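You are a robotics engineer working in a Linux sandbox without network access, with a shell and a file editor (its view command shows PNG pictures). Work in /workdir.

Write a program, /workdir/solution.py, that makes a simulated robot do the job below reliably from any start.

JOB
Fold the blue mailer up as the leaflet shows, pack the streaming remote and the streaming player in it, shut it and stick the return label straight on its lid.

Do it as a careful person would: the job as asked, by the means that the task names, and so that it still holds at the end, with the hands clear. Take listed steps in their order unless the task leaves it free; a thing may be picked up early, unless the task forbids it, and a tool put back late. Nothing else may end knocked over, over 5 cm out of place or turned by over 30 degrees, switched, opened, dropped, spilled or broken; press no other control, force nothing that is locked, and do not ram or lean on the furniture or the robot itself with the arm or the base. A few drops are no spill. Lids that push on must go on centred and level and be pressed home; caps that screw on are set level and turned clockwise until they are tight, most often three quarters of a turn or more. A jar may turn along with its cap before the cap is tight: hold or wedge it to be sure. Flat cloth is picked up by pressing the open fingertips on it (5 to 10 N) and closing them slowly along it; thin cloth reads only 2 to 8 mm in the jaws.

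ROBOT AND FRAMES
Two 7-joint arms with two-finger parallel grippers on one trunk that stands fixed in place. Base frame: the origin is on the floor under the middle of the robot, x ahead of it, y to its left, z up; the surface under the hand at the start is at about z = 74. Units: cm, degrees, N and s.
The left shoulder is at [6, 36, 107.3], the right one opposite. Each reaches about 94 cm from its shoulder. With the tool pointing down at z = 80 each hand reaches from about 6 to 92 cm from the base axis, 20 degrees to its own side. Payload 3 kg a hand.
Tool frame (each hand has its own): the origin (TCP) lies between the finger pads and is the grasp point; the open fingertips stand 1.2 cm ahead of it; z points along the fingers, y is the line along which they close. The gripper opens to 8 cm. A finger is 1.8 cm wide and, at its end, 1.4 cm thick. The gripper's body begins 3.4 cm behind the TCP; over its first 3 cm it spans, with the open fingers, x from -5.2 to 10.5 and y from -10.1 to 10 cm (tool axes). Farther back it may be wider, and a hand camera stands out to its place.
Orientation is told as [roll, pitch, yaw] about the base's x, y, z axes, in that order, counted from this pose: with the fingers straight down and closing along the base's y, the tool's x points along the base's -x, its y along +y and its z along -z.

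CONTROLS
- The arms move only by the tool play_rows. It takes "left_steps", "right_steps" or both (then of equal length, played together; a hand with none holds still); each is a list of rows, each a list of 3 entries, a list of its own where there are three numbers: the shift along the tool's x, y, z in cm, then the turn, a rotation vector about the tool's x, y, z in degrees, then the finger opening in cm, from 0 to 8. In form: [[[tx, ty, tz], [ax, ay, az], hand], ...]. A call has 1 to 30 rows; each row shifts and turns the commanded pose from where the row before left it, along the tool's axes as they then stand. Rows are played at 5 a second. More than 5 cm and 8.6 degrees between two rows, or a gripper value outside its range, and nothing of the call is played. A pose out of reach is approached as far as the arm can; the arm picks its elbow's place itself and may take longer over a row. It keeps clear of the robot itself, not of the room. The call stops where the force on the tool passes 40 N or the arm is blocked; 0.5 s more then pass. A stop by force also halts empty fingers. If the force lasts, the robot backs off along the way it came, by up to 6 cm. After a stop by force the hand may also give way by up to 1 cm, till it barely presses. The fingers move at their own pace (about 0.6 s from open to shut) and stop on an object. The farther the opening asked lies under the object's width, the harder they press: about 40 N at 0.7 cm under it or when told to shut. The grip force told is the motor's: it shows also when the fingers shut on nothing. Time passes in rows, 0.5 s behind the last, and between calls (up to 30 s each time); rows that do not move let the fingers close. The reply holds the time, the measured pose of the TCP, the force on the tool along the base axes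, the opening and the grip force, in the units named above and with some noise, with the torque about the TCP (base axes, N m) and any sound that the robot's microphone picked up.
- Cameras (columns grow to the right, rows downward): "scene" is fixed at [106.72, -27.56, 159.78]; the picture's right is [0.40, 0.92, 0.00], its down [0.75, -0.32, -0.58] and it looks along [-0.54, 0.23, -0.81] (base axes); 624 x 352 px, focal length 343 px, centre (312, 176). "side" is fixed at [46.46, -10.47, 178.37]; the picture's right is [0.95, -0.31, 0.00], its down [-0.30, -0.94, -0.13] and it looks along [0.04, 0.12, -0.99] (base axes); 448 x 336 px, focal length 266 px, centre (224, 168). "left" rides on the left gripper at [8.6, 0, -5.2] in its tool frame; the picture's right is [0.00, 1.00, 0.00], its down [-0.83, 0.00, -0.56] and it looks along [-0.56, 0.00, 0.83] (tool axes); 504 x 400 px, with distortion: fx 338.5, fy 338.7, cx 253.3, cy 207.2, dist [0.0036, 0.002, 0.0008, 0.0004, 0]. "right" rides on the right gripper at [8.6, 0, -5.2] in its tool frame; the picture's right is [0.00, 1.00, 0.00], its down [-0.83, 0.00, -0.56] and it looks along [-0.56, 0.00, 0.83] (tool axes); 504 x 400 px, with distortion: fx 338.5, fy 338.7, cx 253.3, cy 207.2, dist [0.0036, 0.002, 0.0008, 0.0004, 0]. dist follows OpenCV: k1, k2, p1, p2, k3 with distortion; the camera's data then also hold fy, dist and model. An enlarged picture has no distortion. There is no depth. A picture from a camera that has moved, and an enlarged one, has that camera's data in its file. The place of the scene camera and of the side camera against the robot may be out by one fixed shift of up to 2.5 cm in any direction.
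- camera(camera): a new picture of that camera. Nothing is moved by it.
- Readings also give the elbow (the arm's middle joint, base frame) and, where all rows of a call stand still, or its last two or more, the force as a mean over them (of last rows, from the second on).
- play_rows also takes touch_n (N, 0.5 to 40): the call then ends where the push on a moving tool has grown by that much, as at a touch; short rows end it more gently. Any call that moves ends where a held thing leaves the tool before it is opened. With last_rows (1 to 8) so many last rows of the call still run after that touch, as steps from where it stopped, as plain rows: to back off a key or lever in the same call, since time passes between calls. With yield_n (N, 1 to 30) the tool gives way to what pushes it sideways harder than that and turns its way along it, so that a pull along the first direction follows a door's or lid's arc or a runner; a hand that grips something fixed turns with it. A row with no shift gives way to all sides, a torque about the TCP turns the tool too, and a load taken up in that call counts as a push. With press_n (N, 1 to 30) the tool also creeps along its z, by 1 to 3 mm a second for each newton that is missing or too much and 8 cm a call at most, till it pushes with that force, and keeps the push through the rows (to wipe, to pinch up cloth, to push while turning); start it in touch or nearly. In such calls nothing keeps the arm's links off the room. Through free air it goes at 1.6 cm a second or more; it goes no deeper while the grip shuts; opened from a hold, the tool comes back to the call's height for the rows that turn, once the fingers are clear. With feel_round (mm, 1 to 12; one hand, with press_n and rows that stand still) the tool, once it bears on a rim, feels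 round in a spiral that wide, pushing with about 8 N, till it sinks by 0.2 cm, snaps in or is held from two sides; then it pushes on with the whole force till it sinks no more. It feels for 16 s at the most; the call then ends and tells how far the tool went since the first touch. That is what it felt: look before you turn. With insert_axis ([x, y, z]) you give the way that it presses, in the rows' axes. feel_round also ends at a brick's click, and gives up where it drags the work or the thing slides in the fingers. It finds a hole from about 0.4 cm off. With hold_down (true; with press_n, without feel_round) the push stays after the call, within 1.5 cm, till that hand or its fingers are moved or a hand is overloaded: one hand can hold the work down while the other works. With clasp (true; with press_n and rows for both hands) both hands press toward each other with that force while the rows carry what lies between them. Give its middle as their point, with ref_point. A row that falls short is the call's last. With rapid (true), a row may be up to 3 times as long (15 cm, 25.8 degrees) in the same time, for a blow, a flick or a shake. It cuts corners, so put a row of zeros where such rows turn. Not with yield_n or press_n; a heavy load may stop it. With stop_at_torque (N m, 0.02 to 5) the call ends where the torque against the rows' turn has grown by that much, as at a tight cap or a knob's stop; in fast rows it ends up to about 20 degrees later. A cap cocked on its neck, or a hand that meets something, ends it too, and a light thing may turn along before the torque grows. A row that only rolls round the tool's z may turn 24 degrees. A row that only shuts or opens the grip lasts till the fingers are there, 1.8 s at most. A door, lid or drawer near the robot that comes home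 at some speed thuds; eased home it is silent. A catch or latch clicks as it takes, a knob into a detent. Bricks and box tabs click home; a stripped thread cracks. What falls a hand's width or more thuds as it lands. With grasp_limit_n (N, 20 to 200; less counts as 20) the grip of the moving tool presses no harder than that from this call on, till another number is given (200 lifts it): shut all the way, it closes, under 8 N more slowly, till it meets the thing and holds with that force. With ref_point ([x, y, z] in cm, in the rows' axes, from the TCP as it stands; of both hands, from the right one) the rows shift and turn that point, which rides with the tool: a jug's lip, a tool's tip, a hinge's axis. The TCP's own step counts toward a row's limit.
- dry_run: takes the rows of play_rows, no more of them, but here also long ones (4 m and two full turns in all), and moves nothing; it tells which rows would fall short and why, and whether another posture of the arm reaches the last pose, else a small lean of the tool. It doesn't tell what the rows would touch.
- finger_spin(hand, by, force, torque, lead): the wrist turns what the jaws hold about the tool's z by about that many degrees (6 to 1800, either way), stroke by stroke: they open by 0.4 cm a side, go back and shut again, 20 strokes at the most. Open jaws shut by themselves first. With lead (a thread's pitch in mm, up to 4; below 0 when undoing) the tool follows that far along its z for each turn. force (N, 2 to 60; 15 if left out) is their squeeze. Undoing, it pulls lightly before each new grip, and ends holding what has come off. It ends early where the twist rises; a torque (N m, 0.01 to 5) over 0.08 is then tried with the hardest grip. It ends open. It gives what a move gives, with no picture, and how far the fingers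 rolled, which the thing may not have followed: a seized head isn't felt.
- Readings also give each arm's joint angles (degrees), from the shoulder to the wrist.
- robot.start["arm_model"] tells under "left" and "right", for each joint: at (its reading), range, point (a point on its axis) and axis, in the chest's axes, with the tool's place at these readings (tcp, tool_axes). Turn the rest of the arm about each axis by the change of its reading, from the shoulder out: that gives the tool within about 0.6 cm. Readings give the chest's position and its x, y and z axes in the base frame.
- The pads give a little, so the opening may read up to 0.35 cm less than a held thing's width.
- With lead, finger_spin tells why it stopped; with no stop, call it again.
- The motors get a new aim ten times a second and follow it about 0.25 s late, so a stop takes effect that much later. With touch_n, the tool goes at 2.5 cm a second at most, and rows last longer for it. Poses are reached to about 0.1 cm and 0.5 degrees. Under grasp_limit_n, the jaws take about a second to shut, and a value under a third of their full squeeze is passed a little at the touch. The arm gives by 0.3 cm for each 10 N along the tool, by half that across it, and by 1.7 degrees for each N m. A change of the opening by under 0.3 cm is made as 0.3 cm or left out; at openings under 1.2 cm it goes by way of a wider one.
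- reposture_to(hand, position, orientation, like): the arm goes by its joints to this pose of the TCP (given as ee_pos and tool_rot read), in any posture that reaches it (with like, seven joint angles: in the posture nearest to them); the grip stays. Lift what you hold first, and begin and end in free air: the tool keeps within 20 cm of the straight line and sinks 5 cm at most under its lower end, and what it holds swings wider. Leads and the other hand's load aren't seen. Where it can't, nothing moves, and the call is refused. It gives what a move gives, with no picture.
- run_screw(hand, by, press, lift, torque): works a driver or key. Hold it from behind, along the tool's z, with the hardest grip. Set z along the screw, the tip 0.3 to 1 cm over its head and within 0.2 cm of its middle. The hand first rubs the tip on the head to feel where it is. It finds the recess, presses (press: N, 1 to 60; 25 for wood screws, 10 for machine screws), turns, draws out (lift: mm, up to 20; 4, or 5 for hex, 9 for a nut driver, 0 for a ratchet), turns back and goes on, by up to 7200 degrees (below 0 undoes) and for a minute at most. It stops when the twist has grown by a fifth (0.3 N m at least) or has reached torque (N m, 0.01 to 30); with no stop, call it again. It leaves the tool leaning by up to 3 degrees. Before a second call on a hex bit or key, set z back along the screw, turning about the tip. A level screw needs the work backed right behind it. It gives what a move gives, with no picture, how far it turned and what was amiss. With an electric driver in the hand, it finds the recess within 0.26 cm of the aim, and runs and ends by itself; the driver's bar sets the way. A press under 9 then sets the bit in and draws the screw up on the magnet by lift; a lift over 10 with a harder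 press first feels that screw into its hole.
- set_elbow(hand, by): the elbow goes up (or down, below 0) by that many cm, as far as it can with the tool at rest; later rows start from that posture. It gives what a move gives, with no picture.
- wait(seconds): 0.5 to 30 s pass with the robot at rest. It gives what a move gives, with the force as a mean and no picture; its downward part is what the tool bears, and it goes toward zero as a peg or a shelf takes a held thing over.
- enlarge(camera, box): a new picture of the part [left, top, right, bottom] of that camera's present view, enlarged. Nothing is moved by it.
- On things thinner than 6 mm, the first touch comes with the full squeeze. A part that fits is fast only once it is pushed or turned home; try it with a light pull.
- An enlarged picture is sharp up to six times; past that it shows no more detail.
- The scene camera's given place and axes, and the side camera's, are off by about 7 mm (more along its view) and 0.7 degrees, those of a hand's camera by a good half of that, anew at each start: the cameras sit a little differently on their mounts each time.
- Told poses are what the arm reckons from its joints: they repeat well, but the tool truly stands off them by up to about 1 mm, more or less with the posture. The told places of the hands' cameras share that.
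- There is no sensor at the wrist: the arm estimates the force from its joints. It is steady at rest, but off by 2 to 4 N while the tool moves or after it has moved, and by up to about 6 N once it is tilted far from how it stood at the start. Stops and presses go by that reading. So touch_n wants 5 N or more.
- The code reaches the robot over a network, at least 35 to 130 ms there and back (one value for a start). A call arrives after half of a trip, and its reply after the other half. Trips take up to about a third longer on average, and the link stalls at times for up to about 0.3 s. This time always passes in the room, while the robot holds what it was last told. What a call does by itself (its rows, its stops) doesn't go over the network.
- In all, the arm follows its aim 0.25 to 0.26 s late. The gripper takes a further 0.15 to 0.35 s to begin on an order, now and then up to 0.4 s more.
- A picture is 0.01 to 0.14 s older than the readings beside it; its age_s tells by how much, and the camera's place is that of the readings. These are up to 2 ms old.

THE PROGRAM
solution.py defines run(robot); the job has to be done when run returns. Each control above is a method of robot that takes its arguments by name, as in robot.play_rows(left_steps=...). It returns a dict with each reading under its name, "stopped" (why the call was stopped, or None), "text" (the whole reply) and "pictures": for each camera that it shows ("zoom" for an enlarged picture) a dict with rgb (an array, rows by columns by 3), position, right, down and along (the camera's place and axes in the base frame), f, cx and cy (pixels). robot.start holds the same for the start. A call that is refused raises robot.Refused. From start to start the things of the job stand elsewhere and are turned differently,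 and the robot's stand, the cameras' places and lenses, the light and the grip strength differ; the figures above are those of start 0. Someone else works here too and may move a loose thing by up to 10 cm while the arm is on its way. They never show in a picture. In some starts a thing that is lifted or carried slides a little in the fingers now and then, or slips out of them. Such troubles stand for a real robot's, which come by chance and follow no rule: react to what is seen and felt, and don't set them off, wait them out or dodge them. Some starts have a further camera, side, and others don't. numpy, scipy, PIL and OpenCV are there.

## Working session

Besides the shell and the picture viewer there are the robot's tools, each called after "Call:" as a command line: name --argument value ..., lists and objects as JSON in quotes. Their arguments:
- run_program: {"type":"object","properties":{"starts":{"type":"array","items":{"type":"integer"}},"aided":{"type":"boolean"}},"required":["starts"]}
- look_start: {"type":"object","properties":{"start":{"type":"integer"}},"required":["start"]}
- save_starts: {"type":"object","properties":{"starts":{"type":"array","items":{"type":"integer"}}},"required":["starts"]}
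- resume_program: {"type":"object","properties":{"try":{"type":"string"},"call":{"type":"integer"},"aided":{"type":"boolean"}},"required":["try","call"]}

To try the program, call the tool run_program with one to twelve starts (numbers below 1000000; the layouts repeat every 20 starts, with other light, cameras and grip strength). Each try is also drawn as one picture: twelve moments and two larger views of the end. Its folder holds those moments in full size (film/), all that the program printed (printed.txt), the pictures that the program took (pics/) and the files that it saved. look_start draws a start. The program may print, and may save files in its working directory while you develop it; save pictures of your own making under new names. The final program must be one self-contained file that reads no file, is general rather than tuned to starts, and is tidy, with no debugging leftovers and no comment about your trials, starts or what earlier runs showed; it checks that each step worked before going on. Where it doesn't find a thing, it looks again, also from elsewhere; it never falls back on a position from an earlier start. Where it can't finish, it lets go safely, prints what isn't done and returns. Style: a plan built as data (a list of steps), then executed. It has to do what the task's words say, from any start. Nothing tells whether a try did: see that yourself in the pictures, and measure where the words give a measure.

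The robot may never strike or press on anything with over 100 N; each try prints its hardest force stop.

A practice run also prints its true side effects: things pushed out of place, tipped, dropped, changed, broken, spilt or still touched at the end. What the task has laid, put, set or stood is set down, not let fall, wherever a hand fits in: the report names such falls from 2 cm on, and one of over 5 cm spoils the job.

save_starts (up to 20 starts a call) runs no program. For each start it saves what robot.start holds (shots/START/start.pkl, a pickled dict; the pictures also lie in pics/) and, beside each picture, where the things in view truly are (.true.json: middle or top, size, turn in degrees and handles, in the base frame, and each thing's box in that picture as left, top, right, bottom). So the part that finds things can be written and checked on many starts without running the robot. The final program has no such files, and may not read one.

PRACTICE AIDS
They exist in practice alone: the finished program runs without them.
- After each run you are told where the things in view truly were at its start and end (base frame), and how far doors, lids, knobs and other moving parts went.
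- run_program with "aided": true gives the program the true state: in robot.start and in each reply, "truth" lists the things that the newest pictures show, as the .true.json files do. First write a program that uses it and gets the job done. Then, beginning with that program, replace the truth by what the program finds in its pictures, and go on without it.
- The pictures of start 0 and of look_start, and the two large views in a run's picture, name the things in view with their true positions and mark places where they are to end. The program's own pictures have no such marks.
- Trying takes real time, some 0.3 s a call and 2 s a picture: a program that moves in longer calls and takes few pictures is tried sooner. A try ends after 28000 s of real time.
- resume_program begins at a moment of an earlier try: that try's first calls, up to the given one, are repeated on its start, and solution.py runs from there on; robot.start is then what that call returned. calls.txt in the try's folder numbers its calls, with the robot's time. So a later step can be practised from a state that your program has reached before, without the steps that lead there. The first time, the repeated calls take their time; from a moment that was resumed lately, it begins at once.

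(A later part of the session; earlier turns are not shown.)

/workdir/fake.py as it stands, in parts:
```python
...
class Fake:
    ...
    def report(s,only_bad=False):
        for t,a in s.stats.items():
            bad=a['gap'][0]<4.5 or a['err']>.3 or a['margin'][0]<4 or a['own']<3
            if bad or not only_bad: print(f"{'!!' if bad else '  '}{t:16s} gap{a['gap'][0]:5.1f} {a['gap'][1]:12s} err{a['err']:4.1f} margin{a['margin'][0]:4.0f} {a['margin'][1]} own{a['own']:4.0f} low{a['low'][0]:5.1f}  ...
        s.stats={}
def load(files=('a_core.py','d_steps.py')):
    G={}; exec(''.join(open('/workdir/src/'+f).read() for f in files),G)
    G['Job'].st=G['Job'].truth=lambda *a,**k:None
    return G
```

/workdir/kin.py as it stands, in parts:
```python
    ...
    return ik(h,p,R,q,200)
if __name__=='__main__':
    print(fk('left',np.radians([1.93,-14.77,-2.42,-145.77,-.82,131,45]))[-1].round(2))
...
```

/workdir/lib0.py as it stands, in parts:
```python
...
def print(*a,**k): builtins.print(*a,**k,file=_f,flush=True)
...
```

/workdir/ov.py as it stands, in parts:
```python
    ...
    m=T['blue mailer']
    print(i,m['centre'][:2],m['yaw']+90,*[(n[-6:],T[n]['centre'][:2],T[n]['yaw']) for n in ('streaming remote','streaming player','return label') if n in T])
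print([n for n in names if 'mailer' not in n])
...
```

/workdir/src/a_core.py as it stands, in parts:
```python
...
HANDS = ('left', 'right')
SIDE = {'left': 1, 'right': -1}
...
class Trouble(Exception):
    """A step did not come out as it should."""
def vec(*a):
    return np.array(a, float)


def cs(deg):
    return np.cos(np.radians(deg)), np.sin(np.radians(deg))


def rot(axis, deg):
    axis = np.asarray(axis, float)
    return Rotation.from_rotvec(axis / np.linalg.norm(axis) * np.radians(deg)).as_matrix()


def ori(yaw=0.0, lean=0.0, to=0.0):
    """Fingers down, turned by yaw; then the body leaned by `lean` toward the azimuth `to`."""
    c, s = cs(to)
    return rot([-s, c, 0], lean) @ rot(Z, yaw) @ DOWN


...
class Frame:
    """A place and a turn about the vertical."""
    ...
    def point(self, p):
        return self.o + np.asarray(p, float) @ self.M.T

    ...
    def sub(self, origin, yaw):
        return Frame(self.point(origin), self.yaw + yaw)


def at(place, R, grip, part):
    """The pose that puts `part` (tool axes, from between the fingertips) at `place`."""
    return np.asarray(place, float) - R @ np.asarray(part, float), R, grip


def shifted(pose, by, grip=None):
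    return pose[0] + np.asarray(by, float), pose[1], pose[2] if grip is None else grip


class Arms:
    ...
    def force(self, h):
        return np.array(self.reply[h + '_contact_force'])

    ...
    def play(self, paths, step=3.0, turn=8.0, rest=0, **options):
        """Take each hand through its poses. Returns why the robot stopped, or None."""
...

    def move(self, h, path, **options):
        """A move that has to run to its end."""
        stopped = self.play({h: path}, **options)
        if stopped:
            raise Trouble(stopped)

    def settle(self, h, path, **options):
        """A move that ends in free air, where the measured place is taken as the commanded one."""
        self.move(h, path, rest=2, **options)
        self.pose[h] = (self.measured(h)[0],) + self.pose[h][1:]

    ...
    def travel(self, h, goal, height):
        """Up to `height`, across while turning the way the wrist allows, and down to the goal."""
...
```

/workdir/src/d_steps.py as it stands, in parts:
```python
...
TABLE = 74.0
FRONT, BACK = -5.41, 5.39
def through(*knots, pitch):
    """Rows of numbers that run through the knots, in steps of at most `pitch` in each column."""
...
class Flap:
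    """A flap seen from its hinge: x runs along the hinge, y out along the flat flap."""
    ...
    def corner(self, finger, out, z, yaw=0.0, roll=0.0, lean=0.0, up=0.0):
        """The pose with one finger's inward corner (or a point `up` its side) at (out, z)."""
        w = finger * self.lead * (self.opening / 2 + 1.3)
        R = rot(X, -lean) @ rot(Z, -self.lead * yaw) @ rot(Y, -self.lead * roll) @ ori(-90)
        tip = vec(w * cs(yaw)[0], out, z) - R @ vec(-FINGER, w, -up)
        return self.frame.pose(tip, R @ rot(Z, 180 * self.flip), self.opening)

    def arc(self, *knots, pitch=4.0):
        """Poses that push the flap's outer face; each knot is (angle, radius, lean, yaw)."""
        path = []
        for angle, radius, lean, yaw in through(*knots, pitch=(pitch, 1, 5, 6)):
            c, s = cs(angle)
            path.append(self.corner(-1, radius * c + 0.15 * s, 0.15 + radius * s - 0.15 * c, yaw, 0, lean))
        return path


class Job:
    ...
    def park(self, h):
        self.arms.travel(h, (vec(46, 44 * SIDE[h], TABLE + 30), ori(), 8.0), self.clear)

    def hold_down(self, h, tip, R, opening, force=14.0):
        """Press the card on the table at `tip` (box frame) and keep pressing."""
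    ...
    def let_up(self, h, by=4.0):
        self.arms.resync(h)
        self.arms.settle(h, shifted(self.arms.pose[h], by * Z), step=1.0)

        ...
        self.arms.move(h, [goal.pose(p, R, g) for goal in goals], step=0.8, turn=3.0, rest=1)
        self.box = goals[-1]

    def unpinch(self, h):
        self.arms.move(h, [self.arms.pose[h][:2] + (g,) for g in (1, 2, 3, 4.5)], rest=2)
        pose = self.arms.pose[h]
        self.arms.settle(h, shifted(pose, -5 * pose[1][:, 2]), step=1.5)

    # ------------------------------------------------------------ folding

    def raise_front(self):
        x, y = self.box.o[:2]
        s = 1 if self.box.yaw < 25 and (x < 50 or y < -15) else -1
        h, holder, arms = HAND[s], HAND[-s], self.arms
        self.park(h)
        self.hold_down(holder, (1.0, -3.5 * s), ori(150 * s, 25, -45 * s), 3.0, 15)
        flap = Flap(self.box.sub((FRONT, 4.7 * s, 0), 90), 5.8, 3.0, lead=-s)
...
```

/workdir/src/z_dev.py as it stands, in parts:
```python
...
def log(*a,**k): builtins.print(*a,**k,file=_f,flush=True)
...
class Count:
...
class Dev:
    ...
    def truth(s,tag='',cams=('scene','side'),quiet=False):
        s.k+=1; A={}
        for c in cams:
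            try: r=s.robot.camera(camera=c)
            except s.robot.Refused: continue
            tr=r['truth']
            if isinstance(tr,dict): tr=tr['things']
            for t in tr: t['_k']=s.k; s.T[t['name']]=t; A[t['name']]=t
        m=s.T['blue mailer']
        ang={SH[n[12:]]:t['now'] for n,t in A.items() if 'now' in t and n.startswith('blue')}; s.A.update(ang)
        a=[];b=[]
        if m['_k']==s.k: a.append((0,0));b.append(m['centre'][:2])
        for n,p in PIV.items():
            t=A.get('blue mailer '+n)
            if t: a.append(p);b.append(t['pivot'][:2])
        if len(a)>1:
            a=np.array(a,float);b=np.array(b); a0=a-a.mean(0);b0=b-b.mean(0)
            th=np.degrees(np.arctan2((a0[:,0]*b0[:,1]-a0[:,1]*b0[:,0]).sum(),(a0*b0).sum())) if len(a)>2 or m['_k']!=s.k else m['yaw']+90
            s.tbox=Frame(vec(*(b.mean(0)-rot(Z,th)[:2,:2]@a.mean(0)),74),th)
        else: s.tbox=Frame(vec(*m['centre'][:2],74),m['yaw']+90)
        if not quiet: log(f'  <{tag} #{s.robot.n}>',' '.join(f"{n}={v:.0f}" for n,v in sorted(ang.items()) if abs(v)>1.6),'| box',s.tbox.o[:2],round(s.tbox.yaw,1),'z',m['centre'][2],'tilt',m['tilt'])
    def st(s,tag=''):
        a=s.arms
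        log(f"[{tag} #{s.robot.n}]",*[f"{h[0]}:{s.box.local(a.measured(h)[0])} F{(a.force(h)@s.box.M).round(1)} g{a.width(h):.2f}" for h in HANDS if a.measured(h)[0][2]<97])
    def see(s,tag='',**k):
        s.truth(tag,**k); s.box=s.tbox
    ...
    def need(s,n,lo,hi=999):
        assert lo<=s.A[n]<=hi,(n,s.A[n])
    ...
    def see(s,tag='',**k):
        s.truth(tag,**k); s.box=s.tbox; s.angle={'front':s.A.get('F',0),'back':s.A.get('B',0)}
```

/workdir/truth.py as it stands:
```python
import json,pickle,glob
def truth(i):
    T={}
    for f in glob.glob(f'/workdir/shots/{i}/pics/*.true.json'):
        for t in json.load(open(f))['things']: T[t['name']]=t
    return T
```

```bash
cd /workdir; cp src/d_steps.py src/old_d1.txt; python3 - <<'E'
s=open('src/d_steps.py').read()
i=s.index('    # ------------------------------------------------------------ folding')
s=s[:i]+'''    def drag(self, *goals):
        """Draw the flat blank over the table with a fingertip on each outer wall."""
        arms = self.arms

        def poses(box, z):
            return {h: (box.point((0, 12.3 * SIDE[h], z)), ori(-90 * SIDE[h]), 0.0) for h in HANDS}

        for h in HANDS:
            arms.travel(h, poses(self.box, 1.5)[h], self.clear)
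        arms.both(poses(self.box, 0.0), step=0.2, rest=2); self.st('pressed')
        frames = [self.box, *goals]
        rows = through(*[(*f.o, f.yaw) for f in frames], pitch=(1.2, 1.2, 1, 4))[1:]
        arms.both({h: [poses(Frame(r[:3], r[3]), 0.0)[h] for r in rows] for h in HANDS}, rest=1); self.st('dragged')
        arms.both(poses(goals[-1], 3.0), step=0.5)
        self.box = goals[-1]

    # ------------------------------------------------------------ folding

    def raise_front(self):
        """One finger holds the floor while the other, beyond the table's edge, lifts the wall."""
        arms, h = self.arms, 'left'

        def pose(lean, opening, z=0.1):
            heel = 1.4 * (lean > 0)
            return self.box.pose(*at((FRONT + 2.1 + heel, 3.2, z), ori(-90, lean, 0), opening, (0, opening / 2 + heel, 0)))

        arms.travel(h, pose(-22, 8, 6), self.clear)
        arms.move(h, pose(-22, 8, 1), step=1.0)
        arms.move(h, pose(-22, 8), step=0.2, rest=2); self.st('down')
        arms.move(h, pose(-22, 7.3), rest=3); self.st('closed'); self.truth('closed')
        arms.move(h, [pose(a, 7.3) for a in np.arange(-20, 1, 2.0)], rest=1); self.st('0'); self.truth('0')
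        arms.move(h, [pose(*r) for r in through((0, 7.3), (12, 7.0), (24, 5.8), pitch=(2, .3))], rest=1); self.st('24'); self.truth('24')
        arms.move(h, [pose(*r) for r in through((24, 5.8), (29, 4.5), (30, 3.2), pitch=(2, .3))], rest=2); self.st('30'); self.truth('30')
        arms.move(h, [pose(*r) for r in through((30, 3.2), (28, 6), (20, 8), pitch=(2, .5))], rest=2); self.st('open'); self.truth('open')
        arms.settle(h, pose(20, 8, 6), step=1.0)
'''
open('src/d_steps.py','w').write(s)
s=open('src/a_core.py').read()
s=s.replace('''    def move(self, h, path, **options):
        """A move that has to run to its end."""
        stopped = self.play({h: path}, **options)
        if stopped:
            raise Trouble(stopped)
''','''    def both(self, paths, **options):
        """A move that has to run to its end."""
        stopped = self.play(paths, **options)
        if stopped:
            raise Trouble(stopped)

    def move(self, h, path, **options):
        self.both({h: path}, **options)
''')
open('src/a_core.py','w').write(s)
s=open('src/z_dev.py').read()
s+='''    def layout(s):
        E={(52.8,6.0):39.3,(44.9,.5):30.7,(47,-14.4):33,(55.6,.8):40.3,(58.1,-12.6):42,(57.1,1.3):41,(59.4,-23.2):46,(53.7,-3.8):40,(57.3,-11.6):38,(47.2,-4.2):33.7,(43.6,-6.7):27,(44.7,-10.8):29.3,(55.3,-5.3):36,(54.5,.2):36,(56.1,-2.4):40.7,(55.8,-1.7):37,(46.4,-9.3):29,(43.7,-13.6):26,(54.7,-3.6):41.7,(58.6,-4.1):42.7}
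        s.edge=E[min(E,key=lambda k:np.hypot(*(s.box.o[:2]-k)))]
        s.lane=(s.T['return label']['centre'][1]+7+min(s.T[n]['centre'][1] for n in('streaming remote','streaming player') if n in s.T)-5)/2
'''
open('src/z_dev.py','w').write(s)
E
cat > src/y_run.py <<'E'


def run(robot):
    robot=Count(robot)
    J=type('J',(Job,Dev),{})(robot); arms=J.arms
    J.see('start'); J.layout(); log(J.edge,J.lane)
    for h in HANDS: J.park(h)
    goal=Frame((J.edge+6.3,J.lane,TABLE),0)
    J.drag(Frame((J.box.o[0],J.lane,TABLE),J.box.yaw/2),goal); J.park('right'); J.see('dragged'); log(goal.o)
    J.raise_front(); J.see('front')
E
./mk
cat > f1.py <<'E'
from fake import *
from truth import truth
import sys
from multiprocessing import Pool
globals().update(load())
Job.fake=True; Job.need=lambda *a:None
EDGE={0:39.3,1:30.7,2:33,3:40.3,4:42,5:41,6:46,7:40,8:38,9:33.7,10:27,11:29.3,12:36,13:36,14:40.7,15:37,16:29,17:26,18:41.7,19:42.7}
exec(open(sys.argv[1]).read())
def one(i):
    import io,contextlib
    T=truth(i); m=T['blue mailer']; f=Fake(); J=Job(f); J.box=Frame((*m['centre'][:2],74),m['yaw']+90); J.angle={'front':52}; J.edge=EDGE[i]; J.T=T
    J.lane=(T['return label']['centre'][1]+7+min(T[n]['centre'][1] for n in('streaming remote','streaming player'))-5)/2
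    for n,*a in steps(J):
        f.tag=n[:15]; getattr(J,n)(*a)
    o=io.StringIO()
    with contextlib.redirect_stdout(o): print(i,end=' '); f.report(len(sys.argv)<3)
    return o.getvalue()
if __name__=='__main__': print(*Pool(2).map(one,[int(a) for a in sys.argv[2:]] or range(20)),sep='')
E
cat > s1.py <<'E'
def steps(J):
    goal=Frame((J.edge+6.3,J.lane,TABLE),0)
    return [('drag',Frame((J.box.o[0],J.lane,TABLE),J.box.yaw/2),goal),('park','right'),('raise_front',)]
E
time python3 f1.py s1.py
```

```text
0 1 2 3 4 5 6 7 8 9 10 11 !!park             gap 13.2 w6/bulge     err 0.0 margin   3 r4 own  11 low 10.5 hand2
12 13 14 15 16 !!park             gap 13.4 box/box      err 0.0 margin   4 r4 own  11 low 10.5 hand2
17 !!drag             gap  3.8 w6/bulge     err 0.0 margin   8 r4 own  12 low  4.5 hand2
18 19 
real	0m6.935s
user	0m11.128s
sys	0m0.199s
```

Call:
run_program --starts '[12,17,10]' --aided true

```text
start 12: the program ran to its end; ended at 51 s after 33 calls; force stops 0; side effects: none; picture: runs/036_start12/film.png
truly, at the start (base frame, cm): blue mailer middle [55.3, -5.3, 74.1], turned -87.0 degrees; streaming remote middle [47.3, 25.4, 74.8], turned -68.0 degrees; blue mailer inside top [55.7, -5.3, 74.3], turned -87.0 degrees; streaming player middle [65.1, 24.0, 74.8], turned -109.0 degrees; return label middle [59.4, -44.0, 81.5], turned -78.0 degrees; blue mailer right inner wall middle [56.2, -24.1, 74.1], turned to 0.0 degrees (shut 90.0, open 0.0); blue mailer right wall top middle [56.1, -20.9, 74.1], turned to 0.0 degrees (shut 90.0, open 0.0); blue mailer right outer wall middle [55.9, -17.6, 74.1], turned to -0.0 degrees (shut 90.0, open 0.0); blue mailer right front ear middle [47.7, -17.1, 74.1], turned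 to -0.0 degrees (shut 90.0, open 0.0); blue mailer right back ear middle [64.1, -16.3, 74.1], turned to 0.0 degrees (shut 90.0, open 0.0); label feeder middle [63.4, -43.1, 77.7], turned -78.0 degrees; blue mailer front wall middle [47.0, -5.8, 74.1], turned to 0.0 degrees (shut 90.0, open 0.0); blue mailer right lid wing middle [72.4, -14.8, 74.1], turned to 0.0 degrees (shut 90.0, open 0.0); blue mailer left inner wall middle [54.3, 13.5, 74.1], turned to 0.0 degrees (shut 90.0, open 0.0); blue mailer back wall middle [63.6, -4.9, 74.1], turned to -0.0 degrees (shut 90.0, open 0.0); blue mailer left wall top middle [54.5, 10.2, 74.1], turned to 0.0 degrees (shut 90.0, open 0.0)
truly, at the end (base frame, cm): blue mailer middle [42.9, -8.8, 74.3], turned -88.0 degrees; streaming remote middle [47.3, 25.4, 74.8], turned -68.0 degrees; blue mailer inside top [43.3, -8.8, 74.5], turned -88.0 degrees; streaming player middle [65.1, 24.0, 74.8], turned -109.0 degrees; return label middle [59.4, -44.0, 81.5], turned -78.0 degrees; blue mailer front wall middle [34.6, -9.1, 74.0], turned to -8.3 degrees (shut 90.0, open 0.0); blue mailer left front ear middle [34.3, 2.2, 74.1], turned to 1.4 degrees (shut 90.0, open 0.0); blue mailer left outer wall middle [42.5, 3.5, 74.3], turned to 0.6 degrees (shut 90.0, open 0.0); blue mailer left wall top middle [42.4, 6.8, 74.3], turned to 0.1 degrees (shut 90.0, open 0.0); blue mailer back wall middle [51.3, -8.5, 74.2], turned to 0.6 degrees (shut 90.0, open 0.0); blue mailer right front ear middle [35.2, -20.5, 74.1], turned to 0.2 degrees (shut 90.0, open 0.0); blue mailer left back ear middle [50.7, 2.8, 74.2], turned to 0.7 degrees (shut 90.0, open 0.0); blue mailer left inner wall middle [42.3, 10.0, 74.4], turned to -0.0 degrees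 (shut 90.0, open 0.0); blue mailer right outer wall middle [43.4, -21.1, 74.4], turned to 0.0 degrees (shut 90.0, open 0.0); blue mailer right wall top middle [43.5, -24.4, 74.4], turned to 0.3 degrees (shut 90.0, open 0.0); blue mailer right back ear middle [51.5, -19.9, 74.3], turned to 0.0 degrees (shut 90.0, open 0.0)
truly, parts that move: blue mailer right inner wall turns from 90 (shut) to 0 (open) degrees: 0 at the start, 0 to 0 on the way, -0 at the end; blue mailer right wall top turns from 90 (shut) to 0 (open) degrees: 0 at the start, 0 to 0.3 on the way, 0.3 at the end; blue mailer right outer wall turns from 90 (shut) to 0 (open) degrees: -0 at the start, -0 to 0.1 on the way, 0 at the end; blue mailer right front ear turns from 90 (shut) to 0 (open) degrees: -0 at the start, -0 to 0.2 on the way, 0.2 at the end; blue mailer right back ear turns from 90 (shut) to 0 (open) degrees: 0 at the start, 0 to 0 on the way, 0 at the end; blue mailer front wall turns from 90 (shut) to 0 (open) degrees: 0 at the start, -43.3 to 0 on the way, -8.3 at the end; blue mailer right lid wing turns from 90 (shut) to 0 (open) degrees: 0 at the start, 0 to 0 on the way, 0 at the end; blue mailer left inner wall turns from 90 (shut) to 0 (open) degrees: 0 at the start, 0 to 0 on the way, -0 at the end

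start 17: the program crashed; ended at 21 s after 8 calls; force stops 1, the hardest at 48 N; side effects: rp box left side is still touched; picture: runs/036_start17/film.png
truly, at the start (base frame, cm): blue mailer middle [43.7, -13.6, 74.2], turned -36.0 degrees; streaming remote middle [38.3, 25.6, 74.8], turned -79.0 degrees; blue mailer inside top [43.9, -13.2, 74.3], turned -36.0 degrees; streaming player middle [52.9, 30.4, 74.8], turned 9.0 degrees; return label middle [42.5, -34.2, 81.5], turned -107.0 degrees; label feeder middle [46.4, -35.4, 77.7], turned -107.0 degrees; blue mailer right front ear middle [48.1, -26.9, 74.2], turned to -0.0 degrees (shut 90.0, open 0.0); blue mailer left lid wing middle [44.9, 6.0, 74.2], turned to 0.0 degrees (shut 90.0, open 0.0); blue mailer right outer wall middle [53.7, -20.7, 74.2], turned to -0.0 degrees (shut 90.0, open 0.0); blue mailer tuck flap middle [57.8, 6.3, 74.1], turned to 0.0 degrees (shut 90.0, open 0.0); blue mailer right wall top middle [56.4, -22.6, 74.2], turned to 0.0 degrees (shut 90.0, open 0.0); blue mailer right inner wall middle [59.0, -24.5, 74.2], turned to 0.0 degrees (shut 90.0, open 0.0); blue mailer front wall middle [38.8, -20.3, 74.2], turned to 0.0 degrees (shut 90.0, open 0.0); blue mailer lid middle [53.3, -0.1, 74.2], turned to 0.0 degrees (shut 90.0, open 0.0); blue mailer right back ear middle [57.7, -13.5, 74.2], turned to -0.0 degrees (shut 90.0, open 0.0); blue mailer left back ear middle [39.2, -0.3, 74.2], turned to 0.0 degrees (shut 90.0, open 0.0)
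truly, at the end (base frame, cm): blue mailer middle [33.8, -4.3, 74.2], turned -75.0 degrees; streaming remote middle [38.3, 25.6, 74.8], turned -79.0 degrees; blue mailer inside top [34.2, -4.2, 74.3], turned -75.0 degrees; streaming player middle [52.9, 30.4, 74.8], turned 9.0 degrees; return label middle [42.5, -34.2, 81.5], turned -107.0 degrees; blue mailer left outer wall middle [30.6, 7.5, 74.2], turned to -0.0 degrees (shut 90.0, open 0.0); blue mailer left wall top middle [29.7, 10.7, 74.2], turned to 0.5 degrees (shut 90.0, open 0.0); blue mailer right outer wall middle [37.1, -16.2, 74.2], turned to -0.0 degrees (shut 90.0, open 0.0); blue mailer right front ear middle [28.9, -17.5, 74.2], turned to 0.1 degrees (shut 90.0, open 0.0); blue mailer right wall top middle [38.0, -19.3, 74.2], turned to 0.1 degrees (shut 90.0, open 0.0); blue mailer left back ear middle [38.7, 8.8, 74.2], turned to 0.0 degrees (shut 90.0, open 0.0); blue mailer left inner wall middle [28.8, 13.8, 74.2], turned to -0.0 degrees (shut 90.0, open 0.0); blue mailer right inner wall middle [38.8, -22.4, 74.2], turned to 0.0 degrees (shut 90.0, open 0.0); blue mailer left front ear middle [22.9, 4.5, 74.2], turned to 0.0 degrees (shut 90.0, open 0.0); blue mailer right back ear middle [44.8, -13.1, 74.2], turned to 0.1 degrees (shut 90.0, open 0.0); blue mailer front wall middle [25.8, -6.5, 74.2], turned to 0.0 degrees (shut 90.0, open 0.0)
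truly, parts that move: blue mailer right front ear turns from 90 (shut) to 0 (open) degrees: -0 at the start, -0 to 0.1 on the way, 0.1 at the end; blue mailer left lid wing turns from 90 (shut) to 0 (open) degrees: 0 at the start, 0 to 0 on the way, 0 at the end; blue mailer right outer wall turns from 90 (shut) to 0 (open) degrees: -0 at the start, -0 to -0 on the way, -0 at the end; blue mailer tuck flap turns from 90 (shut) to 0 (open) degrees: 0 at the start, 0 to 0 on the way, 0 at the end; blue mailer right wall top turns from 90 (shut) to 0 (open) degrees: 0 at the start, 0 to 0.1 on the way, 0.1 at the end; blue mailer right inner wall turns from 90 (shut) to 0 (open) degrees: 0 at the start, 0 to 0 on the way, 0 at the end; blue mailer front wall turns from 90 (shut) to 0 (open) degrees: 0 at the start, 0 to 0 on the way, 0 at the end; blue mailer lid turns from 90 (shut) to 0 (open) degrees: 0 at the start, 0 to 0 on the way, 0 at the end
Traceback (most recent call last):
  File "solution.py", line 384, in run
    J.drag(Frame((J.box.o[0],J.lane,TABLE),J.box.yaw/2),goal); J.park('right'); J.see('dragged'); log(goal.o)
    ~~~~~~^^^^^^^^^^^^^^^^^^^^^^^^^^^^^^^^^^^^^^^^^^^^^^^^^^^
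  File "solution.py", line 287, in drag
    arms.both({h: [poses(Frame(r[:3], r[3]), 0.0)[h] for r in rows] for h in HANDS}, rest=1); self.st('dragged')
    ~~~~~~~~~^^^^^^^^^^^^^^^^^^^^^^^^^^^^^^^^^^^^^^^^^^^^^^^^^^^^^^^^^^^^^^^^^^^^^^^^^^^^^^^
  File "solution.py", line 128, in both
    raise Trouble(stopped)
<run_path>.Trouble: stopped in row 20 (left hand): the force on the tool passed its limit at 48 N (the readings are from after the stop); the commanded pose is now the measured one

start 10: the program crashed; ended at 18 s after 8 calls; force stops 1, the hardest at 43 N; side effects: rp box right side is still touched; rp box left side is still touched; picture: runs/036_start10/film.png
truly, at the start (base frame, cm): blue mailer middle [43.6, -6.7, 74.1], turned -123.0 degrees; streaming remote middle [37.6, 30.4, 74.8], turned 104.0 degrees; blue mailer inside top [43.9, -6.9, 74.3], turned -123.0 degrees; streaming player middle [52.0, 26.8, 74.8], turned -85.0 degrees; return label middle [46.1, -36.0, 81.5], turned -105.0 degrees; blue mailer right back ear middle [44.4, -20.7, 74.1], turned to 0.0 degrees (shut 90.0, open 0.0); blue mailer right lid wing middle [52.0, -24.4, 74.1], turned to 0.0 degrees (shut 90.0, open 0.0); blue mailer back wall middle [50.6, -11.2, 74.1], turned to -0.0 degrees (shut 90.0, open 0.0); label feeder middle [50.0, -37.1, 77.7], turned -105.0 degrees; blue mailer lid middle [57.5, -15.7, 74.1], turned to -0.0 degrees (shut 90.0, open 0.0); blue mailer right outer wall middle [37.0, -17.1, 74.1], turned to -0.0 degrees (shut 90.0, open 0.0); blue mailer left inner wall middle [53.8, 9.1, 74.1], turned to 0.0 degrees (shut 90.0, open 0.0); blue mailer right wall top middle [35.2, -19.8, 74.1], turned to 0.0 degrees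 (shut 90.0, open 0.0); blue mailer right inner wall middle [33.4, -22.6, 74.1], turned to 0.0 degrees (shut 90.0, open 0.0); blue mailer tuck flap middle [64.1, -19.9, 74.1], turned to -0.0 degrees (shut 90.0, open 0.0); blue mailer left wall top middle [52.0, 6.4, 74.1], turned to 0.0 degrees (shut 90.0, open 0.0)
truly, at the end (base frame, cm): blue mailer middle [43.4, -5.4, 74.2], turned -118.0 degrees; streaming remote middle [37.6, 30.4, 74.8], turned 104.0 degrees; blue mailer inside top [43.8, -5.6, 74.3], turned -118.0 degrees; streaming player middle [52.0, 26.8, 74.8], turned -85.0 degrees; return label middle [46.1, -36.0, 81.5], turned -105.0 degrees; blue mailer left outer wall middle [49.3, 5.4, 74.2], turned to -0.0 degrees (shut 90.0, open 0.0); blue mailer right outer wall middle [37.6, -16.3, 74.1], turned to -0.0 degrees (shut 90.0, open 0.0); blue mailer right wall top middle [36.0, -19.1, 74.2], turned to 0.2 degrees (shut 90.0, open 0.0); blue mailer left wall top middle [50.8, 8.3, 74.2], turned to 0.1 degrees (shut 90.0, open 0.0); blue mailer right inner wall middle [34.5, -22.0, 74.2], turned to 0.0 degrees (shut 90.0, open 0.0); blue mailer left inner wall middle [52.4, 11.1, 74.2], turned to -0.0 degrees (shut 90.0, open 0.0); blue mailer right back ear middle [45.2, -19.3, 74.2], turned to 0.0 degrees (shut 90.0, open 0.0); blue mailer left back ear middle [56.1, 0.6, 74.2], turned to 0.0 degrees (shut 90.0, open 0.0); blue mailer left front ear middle [41.6, 8.5, 74.2], turned to 0.0 degrees (shut 90.0, open 0.0); blue mailer right front ear middle [30.8, -11.5, 74.2], turned to 0.0 degrees (shut 90.0, open 0.0); blue mailer back wall middle [50.8, -9.4, 74.2], turned to 0.0 degrees (shut 90.0, open 0.0)
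truly, parts that move: blue mailer right back ear turns from 90 (shut) to 0 (open) degrees: 0 at the start, 0 to 0 on the way, 0 at the end; blue mailer right lid wing turns from 90 (shut) to 0 (open) degrees: 0 at the start, 0 to 0 on the way, 0 at the end; blue mailer back wall turns from 90 (shut) to 0 (open) degrees: -0 at the start, -0 to -0 on the way, 0 at the end; blue mailer lid turns from 90 (shut) to 0 (open) degrees: -0 at the start, -0 to -0 on the way, -0 at the end; blue mailer right outer wall turns from 90 (shut) to 0 (open) degrees: -0 at the start, -0 to -0 on the way, -0 at the end; blue mailer left inner wall turns from 90 (shut) to 0 (open) degrees: 0 at the start, 0 to 0 on the way, -0 at the end; blue mailer right wall top turns from 90 (shut) to 0 (open) degrees: 0 at the start, 0 to 0.2 on the way, 0.2 at the end; blue mailer right inner wall turns from 90 (shut) to 0 (open) degrees: 0 at the start, 0 to 0 on the way, 0 at the end
Traceback (most recent call last):
  File "solution.py", line 384, in run
    J.drag(Frame((J.box.o[0],J.lane,TABLE),J.box.yaw/2),goal); J.park('right'); J.see('dragged'); log(goal.o)
    ~~~~~~^^^^^^^^^^^^^^^^^^^^^^^^^^^^^^^^^^^^^^^^^^^^^^^^^^^
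  File "solution.py", line 287, in drag
    arms.both({h: [poses(Frame(r[:3], r[3]), 0.0)[h] for r in rows] for h in HANDS}, rest=1); self.st('dragged')
    ~~~~~~~~~^^^^^^^^^^^^^^^^^^^^^^^^^^^^^^^^^^^^^^^^^^^^^^^^^^^^^^^^^^^^^^^^^^^^^^^^^^^^^^^
  File "solution.py", line 128, in both
    raise Trouble(stopped)
<run_path>.Trouble: stopped in row 4 (right hand): the force on the tool passed its limit at 43 N (the readings are from after the stop); the commanded pose is now the measured one
```

```bash
cd /workdir; cat > lg <<'E'
#!/bin/bash
n=$(ls -d /workdir/runs/* | tail -1 | xargs basename | cut -d_ -f1)
for d in /workdir/runs/${n}_*; do echo $d; cat $(find $d -name log.txt) | cut -c1-${1:-200}; done
E
./lg; ls runs/036_start12 runs/036_start12/pics; cat runs/036_start10/calls.txt | cut -c1-250
```

```text
/workdir/runs/036_start10
  <start #2>  | box [43.58 -6.71] -32.3 z 74.1 tilt 0
27 -3.5999999999999996
[pressed #7] l:[ 0.06 12.31  0.3 ] F[-1.9  0.4  8.4] g0.00 r:[  0.05 -12.27   0.31] F[-1.8 -1.8  9.9] g0.00
  STOP@8 stopped in row 4 (right hand): the force on the tool passed its limit at 43 N (the readings are from after the
/workdir/runs/036_start12
  <start #2>  | box [55.31 -5.35] 2.8 z 74.1 tilt 0
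36 -9.0
[pressed #7] l:[ 0.05 12.33  0.33] F[-1.4  1.5  7.3] g0.00 r:[  0.05 -12.26   0.35] F[-2.   0.7  7.2] g0.00
[dragged #8] l:[-12.42   9.31   0.33] F[ 3.2 -0.6  8.5] g0.00 r:[-13.61 -15.33   0.34] F[ 4.2 -0.2  8.1] g0.00
  <dragged #12>  | box [43.58 -8.86] 1.5 z 74.2 tilt 0
[42.3 -9.  74. ]
[down #15] l:[-7.13  3.09 -0.18] F[-6.7  8.4 33.1] g7.92
[closed #16] l:[-7.11  3.08 -0.21] F[-13.    7.2  30. ] g7.81
  <closed #18> B=6 F=-43 | box [42.66 -9.  ] 1.0 z 74.9 tilt 7
[0 #19] l:[-6.88  3.1   0.41] F[-0.4 -0.6  8. ] g7.33
  <0 #21> F=-6 | box [43.02 -8.98] 1.0 z 74.2 tilt 1
[24 #22] l:[-5.88  3.12  2.13] F[-0.4  0.7  9.9] g5.79
  <24 #24> F=-7 | box [42.9  -8.92] 1.2 z 74.3 tilt 1
[30 #25] l:[-4.71  3.16  1.84] F[-2.6  0.6  9.8] g3.04
  <30 #27> F=-8 | box [42.7 -8.9] 1.2 z 74.3 tilt 1
[open #28] l:[-6.95  3.17  2.15] F[ 3.2 -0.9  4.9] g7.96
  <open #30> F=-3 | box [43.02 -8.88] 2.1 z 74.2 tilt 0
  <front #33> F=-8 | box [42.92 -8.8 ] 2.1 z 74.3 tilt 1
/workdir/runs/036_start17
  <start #2>  | box [ 43.68 -13.59] 54.5 z 74.2 tilt 0
26 -3.3000000000000007
[pressed #7] l:[ 0.01 12.31  0.31] F[1.3 3.2 8.2] g0.00 r:[ -0.01 -12.28   0.33] F[-1.   1.2  8.6] g0.00
  STOP@8 stopped in row 20 (left hand): the force on the tool passed its limit at 48 N (the readings are from after the
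runs/036_start12:
calls.txt
film
film.png
log.txt
pics
printed.txt
solution.py

runs/036_start12/pics:
000_left.json
000_left.png
000_right.json
000_right.png
000_scene.json
000_scene.png
000_side.json
000_side.png
001_scene.json
001_scene.png
002_side.json
002_side.png
015_scene.json
015_scene.png
016_side.json
016_side.png
022_scene.json
022_scene.png
023_side.json
023_side.png
025_scene.json
025_scene.png
026_side.json
026_side.png
028_scene.json
028_scene.png
029_side.json
029_side.png
031_scene.json
031_scene.png
032_side.json
032_side.png
034_scene.json
034_scene.png
035_side.json
035_side.png
037_scene.json
037_scene.png
038_side.json
038_side.png
1 0.1 s camera
2 0.2 s camera
3 3.2 s play_rows
4 6.1 s play_rows
5 10.3 s play_rows
6 14.5 s play_rows
7 17.1 s play_rows
8 18.4 s play_rows
```

```bash
cd /workdir; cat > src/y_run.py <<'E'


def run(robot):
    robot=Count(robot)
    J=type('J',(Job,Dev),{})(robot); arms=J.arms
    J.see('start'); J.layout(); log(J.edge,J.lane)
    for h in HANDS: J.park(h)
    c=vec(J.box.o[0]+2,J.lane,74)
    def poses(box,z,g,turn): return {h: (box.point((0, 12.3 * SIDE[h], z)), ori(-90 * SIDE[h]+turn*box.yaw), g) for h in HANDS}
    for h in HANDS: arms.travel(h, poses(J.box, 1.5,0.,0)[h], J.clear)
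    for z,pitch,g,turn in ((0,1.2,0.,0),(0,1.2,0.,1),(0.12,1.2,0.,1),(0,.5,0.,1),(0,1.2,4.,1),(0.12,.5,4.,1)):
        out=[]
        for goal in (Frame(c+vec(-3,0,0),15),Frame(c,-15),Frame(c+vec(-4,0,0),10),Frame(c,-20)):
            arms.both(poses(J.box,1.5,g,turn),step=.5,rest=2)
            arms.both(poses(J.box,z,g,turn),step=.2,rest=2); f=[arms.force(h)[2] for h in HANDS]
            rows = through(*[(*f.o, f.yaw) for f in (J.box,goal)], pitch=(pitch,pitch,1,pitch*3.3))[1:]
            st=arms.play({h: [poses(Frame(r[:3], r[3]), z,g,turn)[h] for r in rows] for h in HANDS}, rest=1)
            arms.both({h:shifted(arms.pose[h],1.5*Z) for h in HANDS},step=.5)
            J.see(quiet=True); out.append(f"F{np.mean(f):.0f} {'STOP' if st else ''} e={np.linalg.norm(J.box.o-goal.o):.1f},{J.box.yaw-goal.yaw:.0f}")
        log((z,pitch,g,turn),' | '.join(out))
E
./mk
```

```text
(no output)
```

Call:
run_program --starts '[10]' --aided true

```text
start 10: the program ran to its end; ended at 210 s after 150 calls; force stops 8, the hardest at 69 N; side effects: none; picture: runs/037_start10/film.png
truly, at the start (base frame, cm): blue mailer middle [43.6, -6.7, 74.1], turned -123.0 degrees; streaming remote middle [37.6, 30.4, 74.8], turned 104.0 degrees; blue mailer inside top [43.9, -6.9, 74.3], turned -123.0 degrees; streaming player middle [52.0, 26.8, 74.8], turned -85.0 degrees; return label middle [46.1, -36.0, 81.5], turned -105.0 degrees; blue mailer right back ear middle [44.4, -20.7, 74.1], turned to 0.0 degrees (shut 90.0, open 0.0); blue mailer right lid wing middle [52.0, -24.4, 74.1], turned to 0.0 degrees (shut 90.0, open 0.0); blue mailer back wall middle [50.6, -11.2, 74.1], turned to -0.0 degrees (shut 90.0, open 0.0); label feeder middle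 [50.0, -37.1, 77.7], turned -105.0 degrees; blue mailer lid middle [57.5, -15.7, 74.1], turned to -0.0 degrees (shut 90.0, open 0.0); blue mailer right outer wall middle [37.0, -17.1, 74.1], turned to -0.0 degrees (shut 90.0, open 0.0); blue mailer left inner wall middle [53.8, 9.1, 74.1], turned to 0.0 degrees (shut 90.0, open 0.0); blue mailer right wall top middle [35.2, -19.8, 74.1], turned to 0.0 degrees (shut 90.0, open 0.0); blue mailer right inner wall middle [33.4, -22.6, 74.1], turned to 0.0 degrees (shut 90.0, open 0.0); blue mailer tuck flap middle [64.1, -19.9, 74.1], turned to -0.0 degrees (shut 90.0, open 0.0); blue mailer left wall top middle [52.0, 6.4, 74.1], turned to 0.0 degrees (shut 90.0, open 0.0)
truly, at the end (base frame, cm): blue mailer middle [44.1, -3.0, 74.1], turned -100.0 degrees; streaming remote middle [37.6, 30.4, 74.8], turned 104.0 degrees; blue mailer inside top [44.5, -3.1, 74.3], turned -100.0 degrees; streaming player middle [52.0, 26.8, 74.8], turned -85.0 degrees; return label middle [46.1, -36.0, 81.5], turned -105.0 degrees; blue mailer right outer wall middle [42.0, -15.2, 74.2], turned to 0.0 degrees (shut 90.0, open 0.0); blue mailer right wall top middle [41.4, -18.4, 74.2], turned to 0.2 degrees (shut 90.0, open 0.0); blue mailer left outer wall middle [46.1, 9.1, 74.2], turned to 0.0 degrees (shut 90.0, open 0.0); blue mailer left back ear middle [54.1, 6.8, 74.2], turned to 0.0 degrees (shut 90.0, open 0.0); blue mailer left wall top middle [46.7, 12.3, 74.2], turned to 0.6 degrees (shut 90.0, open 0.0); blue mailer right inner wall middle [40.9, -21.6, 74.2], turned to -0.0 degrees (shut 90.0, open 0.0); blue mailer right front ear middle [34.1, -12.8, 74.2], turned to 0.0 degrees (shut 90.0, open 0.0); blue mailer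 left inner wall middle [47.2, 15.5, 74.2], turned to -0.1 degrees (shut 90.0, open 0.0); blue mailer right back ear middle [50.2, -15.6, 74.2], turned to 0.0 degrees (shut 90.0, open 0.0); blue mailer left front ear middle [37.9, 9.6, 74.2], turned to 0.1 degrees (shut 90.0, open 0.0); blue mailer back wall middle [52.3, -4.4, 74.1], turned to -0.0 degrees (shut 90.0, open 0.0)
truly, parts that move: blue mailer right back ear turns from 90 (shut) to 0 (open) degrees: 0 at the start, 0 to 0 on the way, 0 at the end; blue mailer right lid wing turns from 90 (shut) to 0 (open) degrees: 0 at the start, 0 to 0 on the way, 0 at the end; blue mailer back wall turns from 90 (shut) to 0 (open) degrees: -0 at the start, -0 to -0 on the way, -0 at the end; blue mailer lid turns from 90 (shut) to 0 (open) degrees: -0 at the start, -0 to -0 on the way, 0 at the end; blue mailer right outer wall turns from 90 (shut) to 0 (open) degrees: -0 at the start, -0 to -0 on the way, 0 at the end; blue mailer left inner wall turns from 90 (shut) to 0 (open) degrees: 0 at the start, -0.1 to 0 on the way, -0.1 at the end; blue mailer right wall top turns from 90 (shut) to 0 (open) degrees: 0 at the start, 0 to 0.2 on the way, 0.2 at the end; blue mailer right inner wall turns from 90 (shut) to 0 (open) degrees: 0 at the start, 0 to 0 on the way, -0 at the end
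```

```bash
cd /workdir; ./lg
```

```text
/workdir/runs/037_start10
  <start #2>  | box [43.58 -6.71] -32.3 z 74.1 tilt 0
27 -3.5999999999999996
  STOP@9 stopped in row 12 (right hand): the force on the tool passed its limit at 40 N (the readings are from after th
  STOP@15 stopped in row 4 (left hand): the force on the tool passed its limit at 69 N (the readings are from after the 
(0, 1.2, 0.0, 0) F10 STOP e=0.4,-20 | F9 STOP e=2.0,8 | F12  e=0.4,-6 | F11  e=1.9,11
  STOP@33 stopped in row 3 (right hand): the force on the tool passed its limit at 40 N (the readings are from after the
  STOP@39 stopped in row 2 (left hand): the force on the tool passed its limit at 42 N (the readings are from after the 
  STOP@51 stopped in row 6 (left hand): the force on the tool passed its limit at 41 N (the readings are from after the 
(0, 1.2, 0.0, 1) F11 STOP e=0.8,-20 | F10 STOP e=2.1,9 | F10  e=0.3,-3 | F12 STOP e=2.3,15
  STOP@63 stopped in row 4 (left hand): the force on the tool passed its limit at 47 N (the readings are from after the 
(0.12, 1.2, 0.0, 1) F6  e=0.1,-5 | F7 STOP e=2.6,20 | F7  e=0.4,-2 | F7  e=1.8,10
(0, 0.5, 0.0, 1) F10  e=0.0,-4 | F10  e=1.1,7 | F11  e=0.5,-3 | F12  e=0.8,5
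  STOP@111 stopped in row 3 (left hand): the force on the tool passed its limit at 40 N (the readings are from after the 
  STOP@123 stopped in row 7 (left hand): the force on the tool passed its limit at 40 N (the readings are from after the 
(0, 1.2, 4.0, 1) F12  e=0.2,-8 | F12 STOP e=2.7,20 | F10  e=0.5,-2 | F13 STOP e=2.3,17
(0.12, 0.5, 4.0, 1) F7  e=0.1,-6 | F6  e=1.4,10 | F9  e=0.4,-3 | F9  e=1.6,10
```

```bash
cd /workdir; python3 - <<'E'
s=open('src/d_steps.py').read()
s=s.replace("pitch=(1.2, 1.2, 1, 4))[1:]","pitch=(0.45, 0.45, 1, 1.5))[1:]")
i=s.index('    # ------------------------------------------------------------ folding')
s=s[:i]+'''    # ------------------------------------------------------------ folding

    def raise_front(self):
        """One finger holds the floor while the other, beyond the table's edge, lifts the wall."""
        arms, h = self.arms, 'left'

        def pose(lean, opening, z=0.1, back=0.0):
            heel = 1.4 * (lean > 0)
            place = (FRONT + 2.1 + heel - back, 3.2, z)
            return self.box.pose(*at(place, ori(-90, lean, 0), opening, (0, opening / 2 + heel, 0)))

        arms.travel(h, pose(-22, 8, 6, 1.6), self.clear)
        arms.move(h, [pose(-22, 8, 0.9, 1.6), pose(-22, 8, 0.7)], step=0.8)
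        arms.move(h, pose(-22, 8), step=0.2, rest=2); self.st('down')
        arms.move(h, pose(-22, 7.3), rest=3); self.st('closed'); self.truth('closed')
        arms.move(h, [pose(a, 7.3) for a in np.arange(-20, 1, 2.0)], rest=1); self.st('0'); self.truth('0')
        arms.move(h, [pose(*r) for r in through((0, 7.3), (12, 7.0), (24, 5.8), pitch=(2, .3))], rest=1); self.st('24'); self.truth('24')
        arms.move(h, [pose(*r) for r in through((24, 5.8), (29, 4.5), (30, 3.2), pitch=(2, .3))], rest=2); self.st('30'); self.truth('30')
        arms.move(h, [pose(*r) for r in through((30, 3.2), (28, 6), (20, 8), pitch=(2, .5))], rest=2); self.st('open'); self.truth('open')
        arms.settle(h, pose(20, 8, 7), step=1.0)

    def raise_back(self):
        """Tip the blank over the table's edge so that the lid rises, get under it and bend it up."""
        arms = self.arms
        press = self.box.pose(vec(0.5, 2, 0), ori(-90), 6.0)
        arms.travel(h := 'left', shifted(press, 1.5 * Z), self.clear)
        arms.move(h, press, step=0.2, rest=1); self.st('pressed')
        way = vec(self.edge + 0.5 - self.box.o[0], 0, 0)
        level = shifted(press, way * 1.1)
        arms.move(h, level, step=0.4, rest=1); self.st('drawn'); self.see('drawn')
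        edge = vec(self.edge, 0, TABLE)
        tipped = [(edge + rot(Y, -a) @ (level[0] - edge), rot(Y, -a) @ level[1], 6.0) for a in range(11)]
        arms.move(h, tipped, rest=1); self.st('tipped'); self.truth('tipped')
        flap = Flap(self.box.sub((BACK, -2, 0), -90), 21.66, 0.0, lead=-1, flip=True)
        arms.travel('right', flap.edge(6, 20, 1.5, 2.0), self.clear)
        arms.move('right', flap.edge(6, 20, 1.5), step=0.5); self.st('under')
        arms.move('right', flap.edge(12, 20, 2.2), step=0.5)
        arms.move(h, tipped[::-1], rest=1); self.st('level'); self.truth('level')
        for a in (24, 36, 46):
            arms.move('right', [flap.edge(b, 20, 2.2) for b in np.arange(a - 10, a + 1, 2)]); self.st(a); self.truth(a)
        arms.move('right', [flap.edge(b, 20, 2.2) for b in np.arange(46, 13, -4)] + [flap.edge(14, 20, 2.2, 2.0)])
        self.let_up(h, 7)

    def crease_back(self):
        arms = self.arms
        self.hold_down('left', (3.0, 18.0), ori(-90, 15, 90), 2.0, 16)
        flap = Flap(self.box.sub((BACK, 1, 0), -90), 21.66, 0.0, lead=-1, flip=True)
        arms.move('right', [flap.edge(12, 20, 2.2, 2.0)] + [flap.edge(b, 20, 2.2) for b in np.arange(12, 57, 3)]); self.st(55); self.truth(55)
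        arms.move('right', flap.arc((58, 19.5, 30, 0), (85, 15.3, 32, 0), pitch=2.5)); self.st(85); self.truth(85)
        arms.move('right', flap.arc((85, 15.3, 32, 0), (130, 15.3, 15, 0), pitch=2.5)); self.st(130); self.truth(130)
        for a in (140, 150, 158):
            arms.move('right', flap.arc((a - 9, 15.3, 15, 0), (a, 15.3, 15, 0), pitch=2.5)); self.st(a); self.truth(a)
        arms.move('right', flap.arc((158, 15.3, 15, 0), (130, 15.3, 15, 0), (100, 15.3, 32, 0), (68, 18, 32, 0), (66, 25, 20, 0)))
        self.clear = TABLE + 26
        self.let_up('left')
'''
s=s.replace('''    def arc(self''','''    def edge(self, angle, lean, up, off=0.0):
        """The pose with the flap's edge, at `angle`, lying `up` the side of the fingers."""
        c, s = cs(angle)
        return self.corner(0, self.length * c + off, 0.15 + self.length * s, lean=lean, up=up)

    def arc(self''')
s=s.replace("path.append(self.corner(-1, radius * c","path.append(self.corner(0, radius * c")
open('src/d_steps.py','w').write(s)
E
cat > src/y_run.py <<'E'


def run(robot):
    robot=Count(robot)
    J=type('J',(Job,Dev),{})(robot); arms=J.arms
    J.see('start'); J.layout(); log(J.edge,J.lane)
    for h in HANDS: J.park(h)
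    goal=Frame((J.edge+6.3,J.lane,TABLE),0)
    J.drag(Frame((J.box.o[0],J.lane,TABLE),J.box.yaw/2),goal); J.park('right'); J.see('dragged'); log(goal.o)
    J.raise_front(); J.see('front'); J.need('F',35)
    J.raise_back(); J.see('back 1'); J.need('B',12)
    J.crease_back(); J.see('back 2')
E
./mk
cat > s1.py <<'E'
def steps(J):
    goal=Frame((J.edge+6.3,J.lane,TABLE),0)
    J.see=lambda *a: setattr(J,'box',Frame((J.edge+.5,J.lane,74),0))
    return [('drag',Frame((J.box.o[0],J.lane,TABLE),J.box.yaw/2),goal),('park','right'),('raise_front',),('raise_back',),('crease_back',)]
E
time python3 f1.py s1.py
```

```text
0 1 !!crease_back      gap -0.3 w5/hand1     err 0.0 margin   3 l4 own   6 low  4.4 cam
2 3 !!crease_back      gap  6.6 hand1/hand2  err 0.3 margin  18 r2 own  16 low  4.4 cam
4 5 6 !!raise_back       gap  1.8 w6/elb       err 0.1 margin  21 r2 own  24 low  3.1 hand2
!!crease_back      gap  2.5 w6/fore2     err 0.1 margin  22 r2 own  24 low  4.4 cam
7 8 9 !!crease_back      gap  0.9 w5/hand1     err 0.0 margin  11 l4 own  11 low  4.4 cam
10 !!crease_back      gap -0.2 w5/hand1     err 0.0 margin   2 l4 own   5 low  4.4 cam
11 !!park             gap 13.2 w6/bulge     err 0.0 margin   3 r4 own  11 low 10.5 hand2
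12 13 14 !!raise_back       gap  7.0 w6/fore2     err 1.1 margin  17 r2 own  24 low  3.1 hand2
!!crease_back      gap  6.6 hand1/hand2  err 2.0 margin  19 l4 own  16 low  4.4 cam
15 !!crease_back      gap  2.0 w5/hand1     err 0.0 margin  12 l4 own  12 low  4.4 cam
16 !!park             gap 13.4 box/box      err 0.0 margin   4 r4 own  11 low 10.5 hand2
!!crease_back      gap  1.2 w5/hand1     err 0.1 margin  10 r4 own  11 low  4.4 cam
17 !!drag             gap  3.8 w6/bulge     err 0.0 margin   8 r4 own  12 low  4.5 hand2
!!crease_back      gap -0.4 w5/hand1     err 0.5 margin   0 l4 own   4 low  4.4 cam
18 19 
real	0m15.359s
user	0m26.924s
sys	0m0.261s
```

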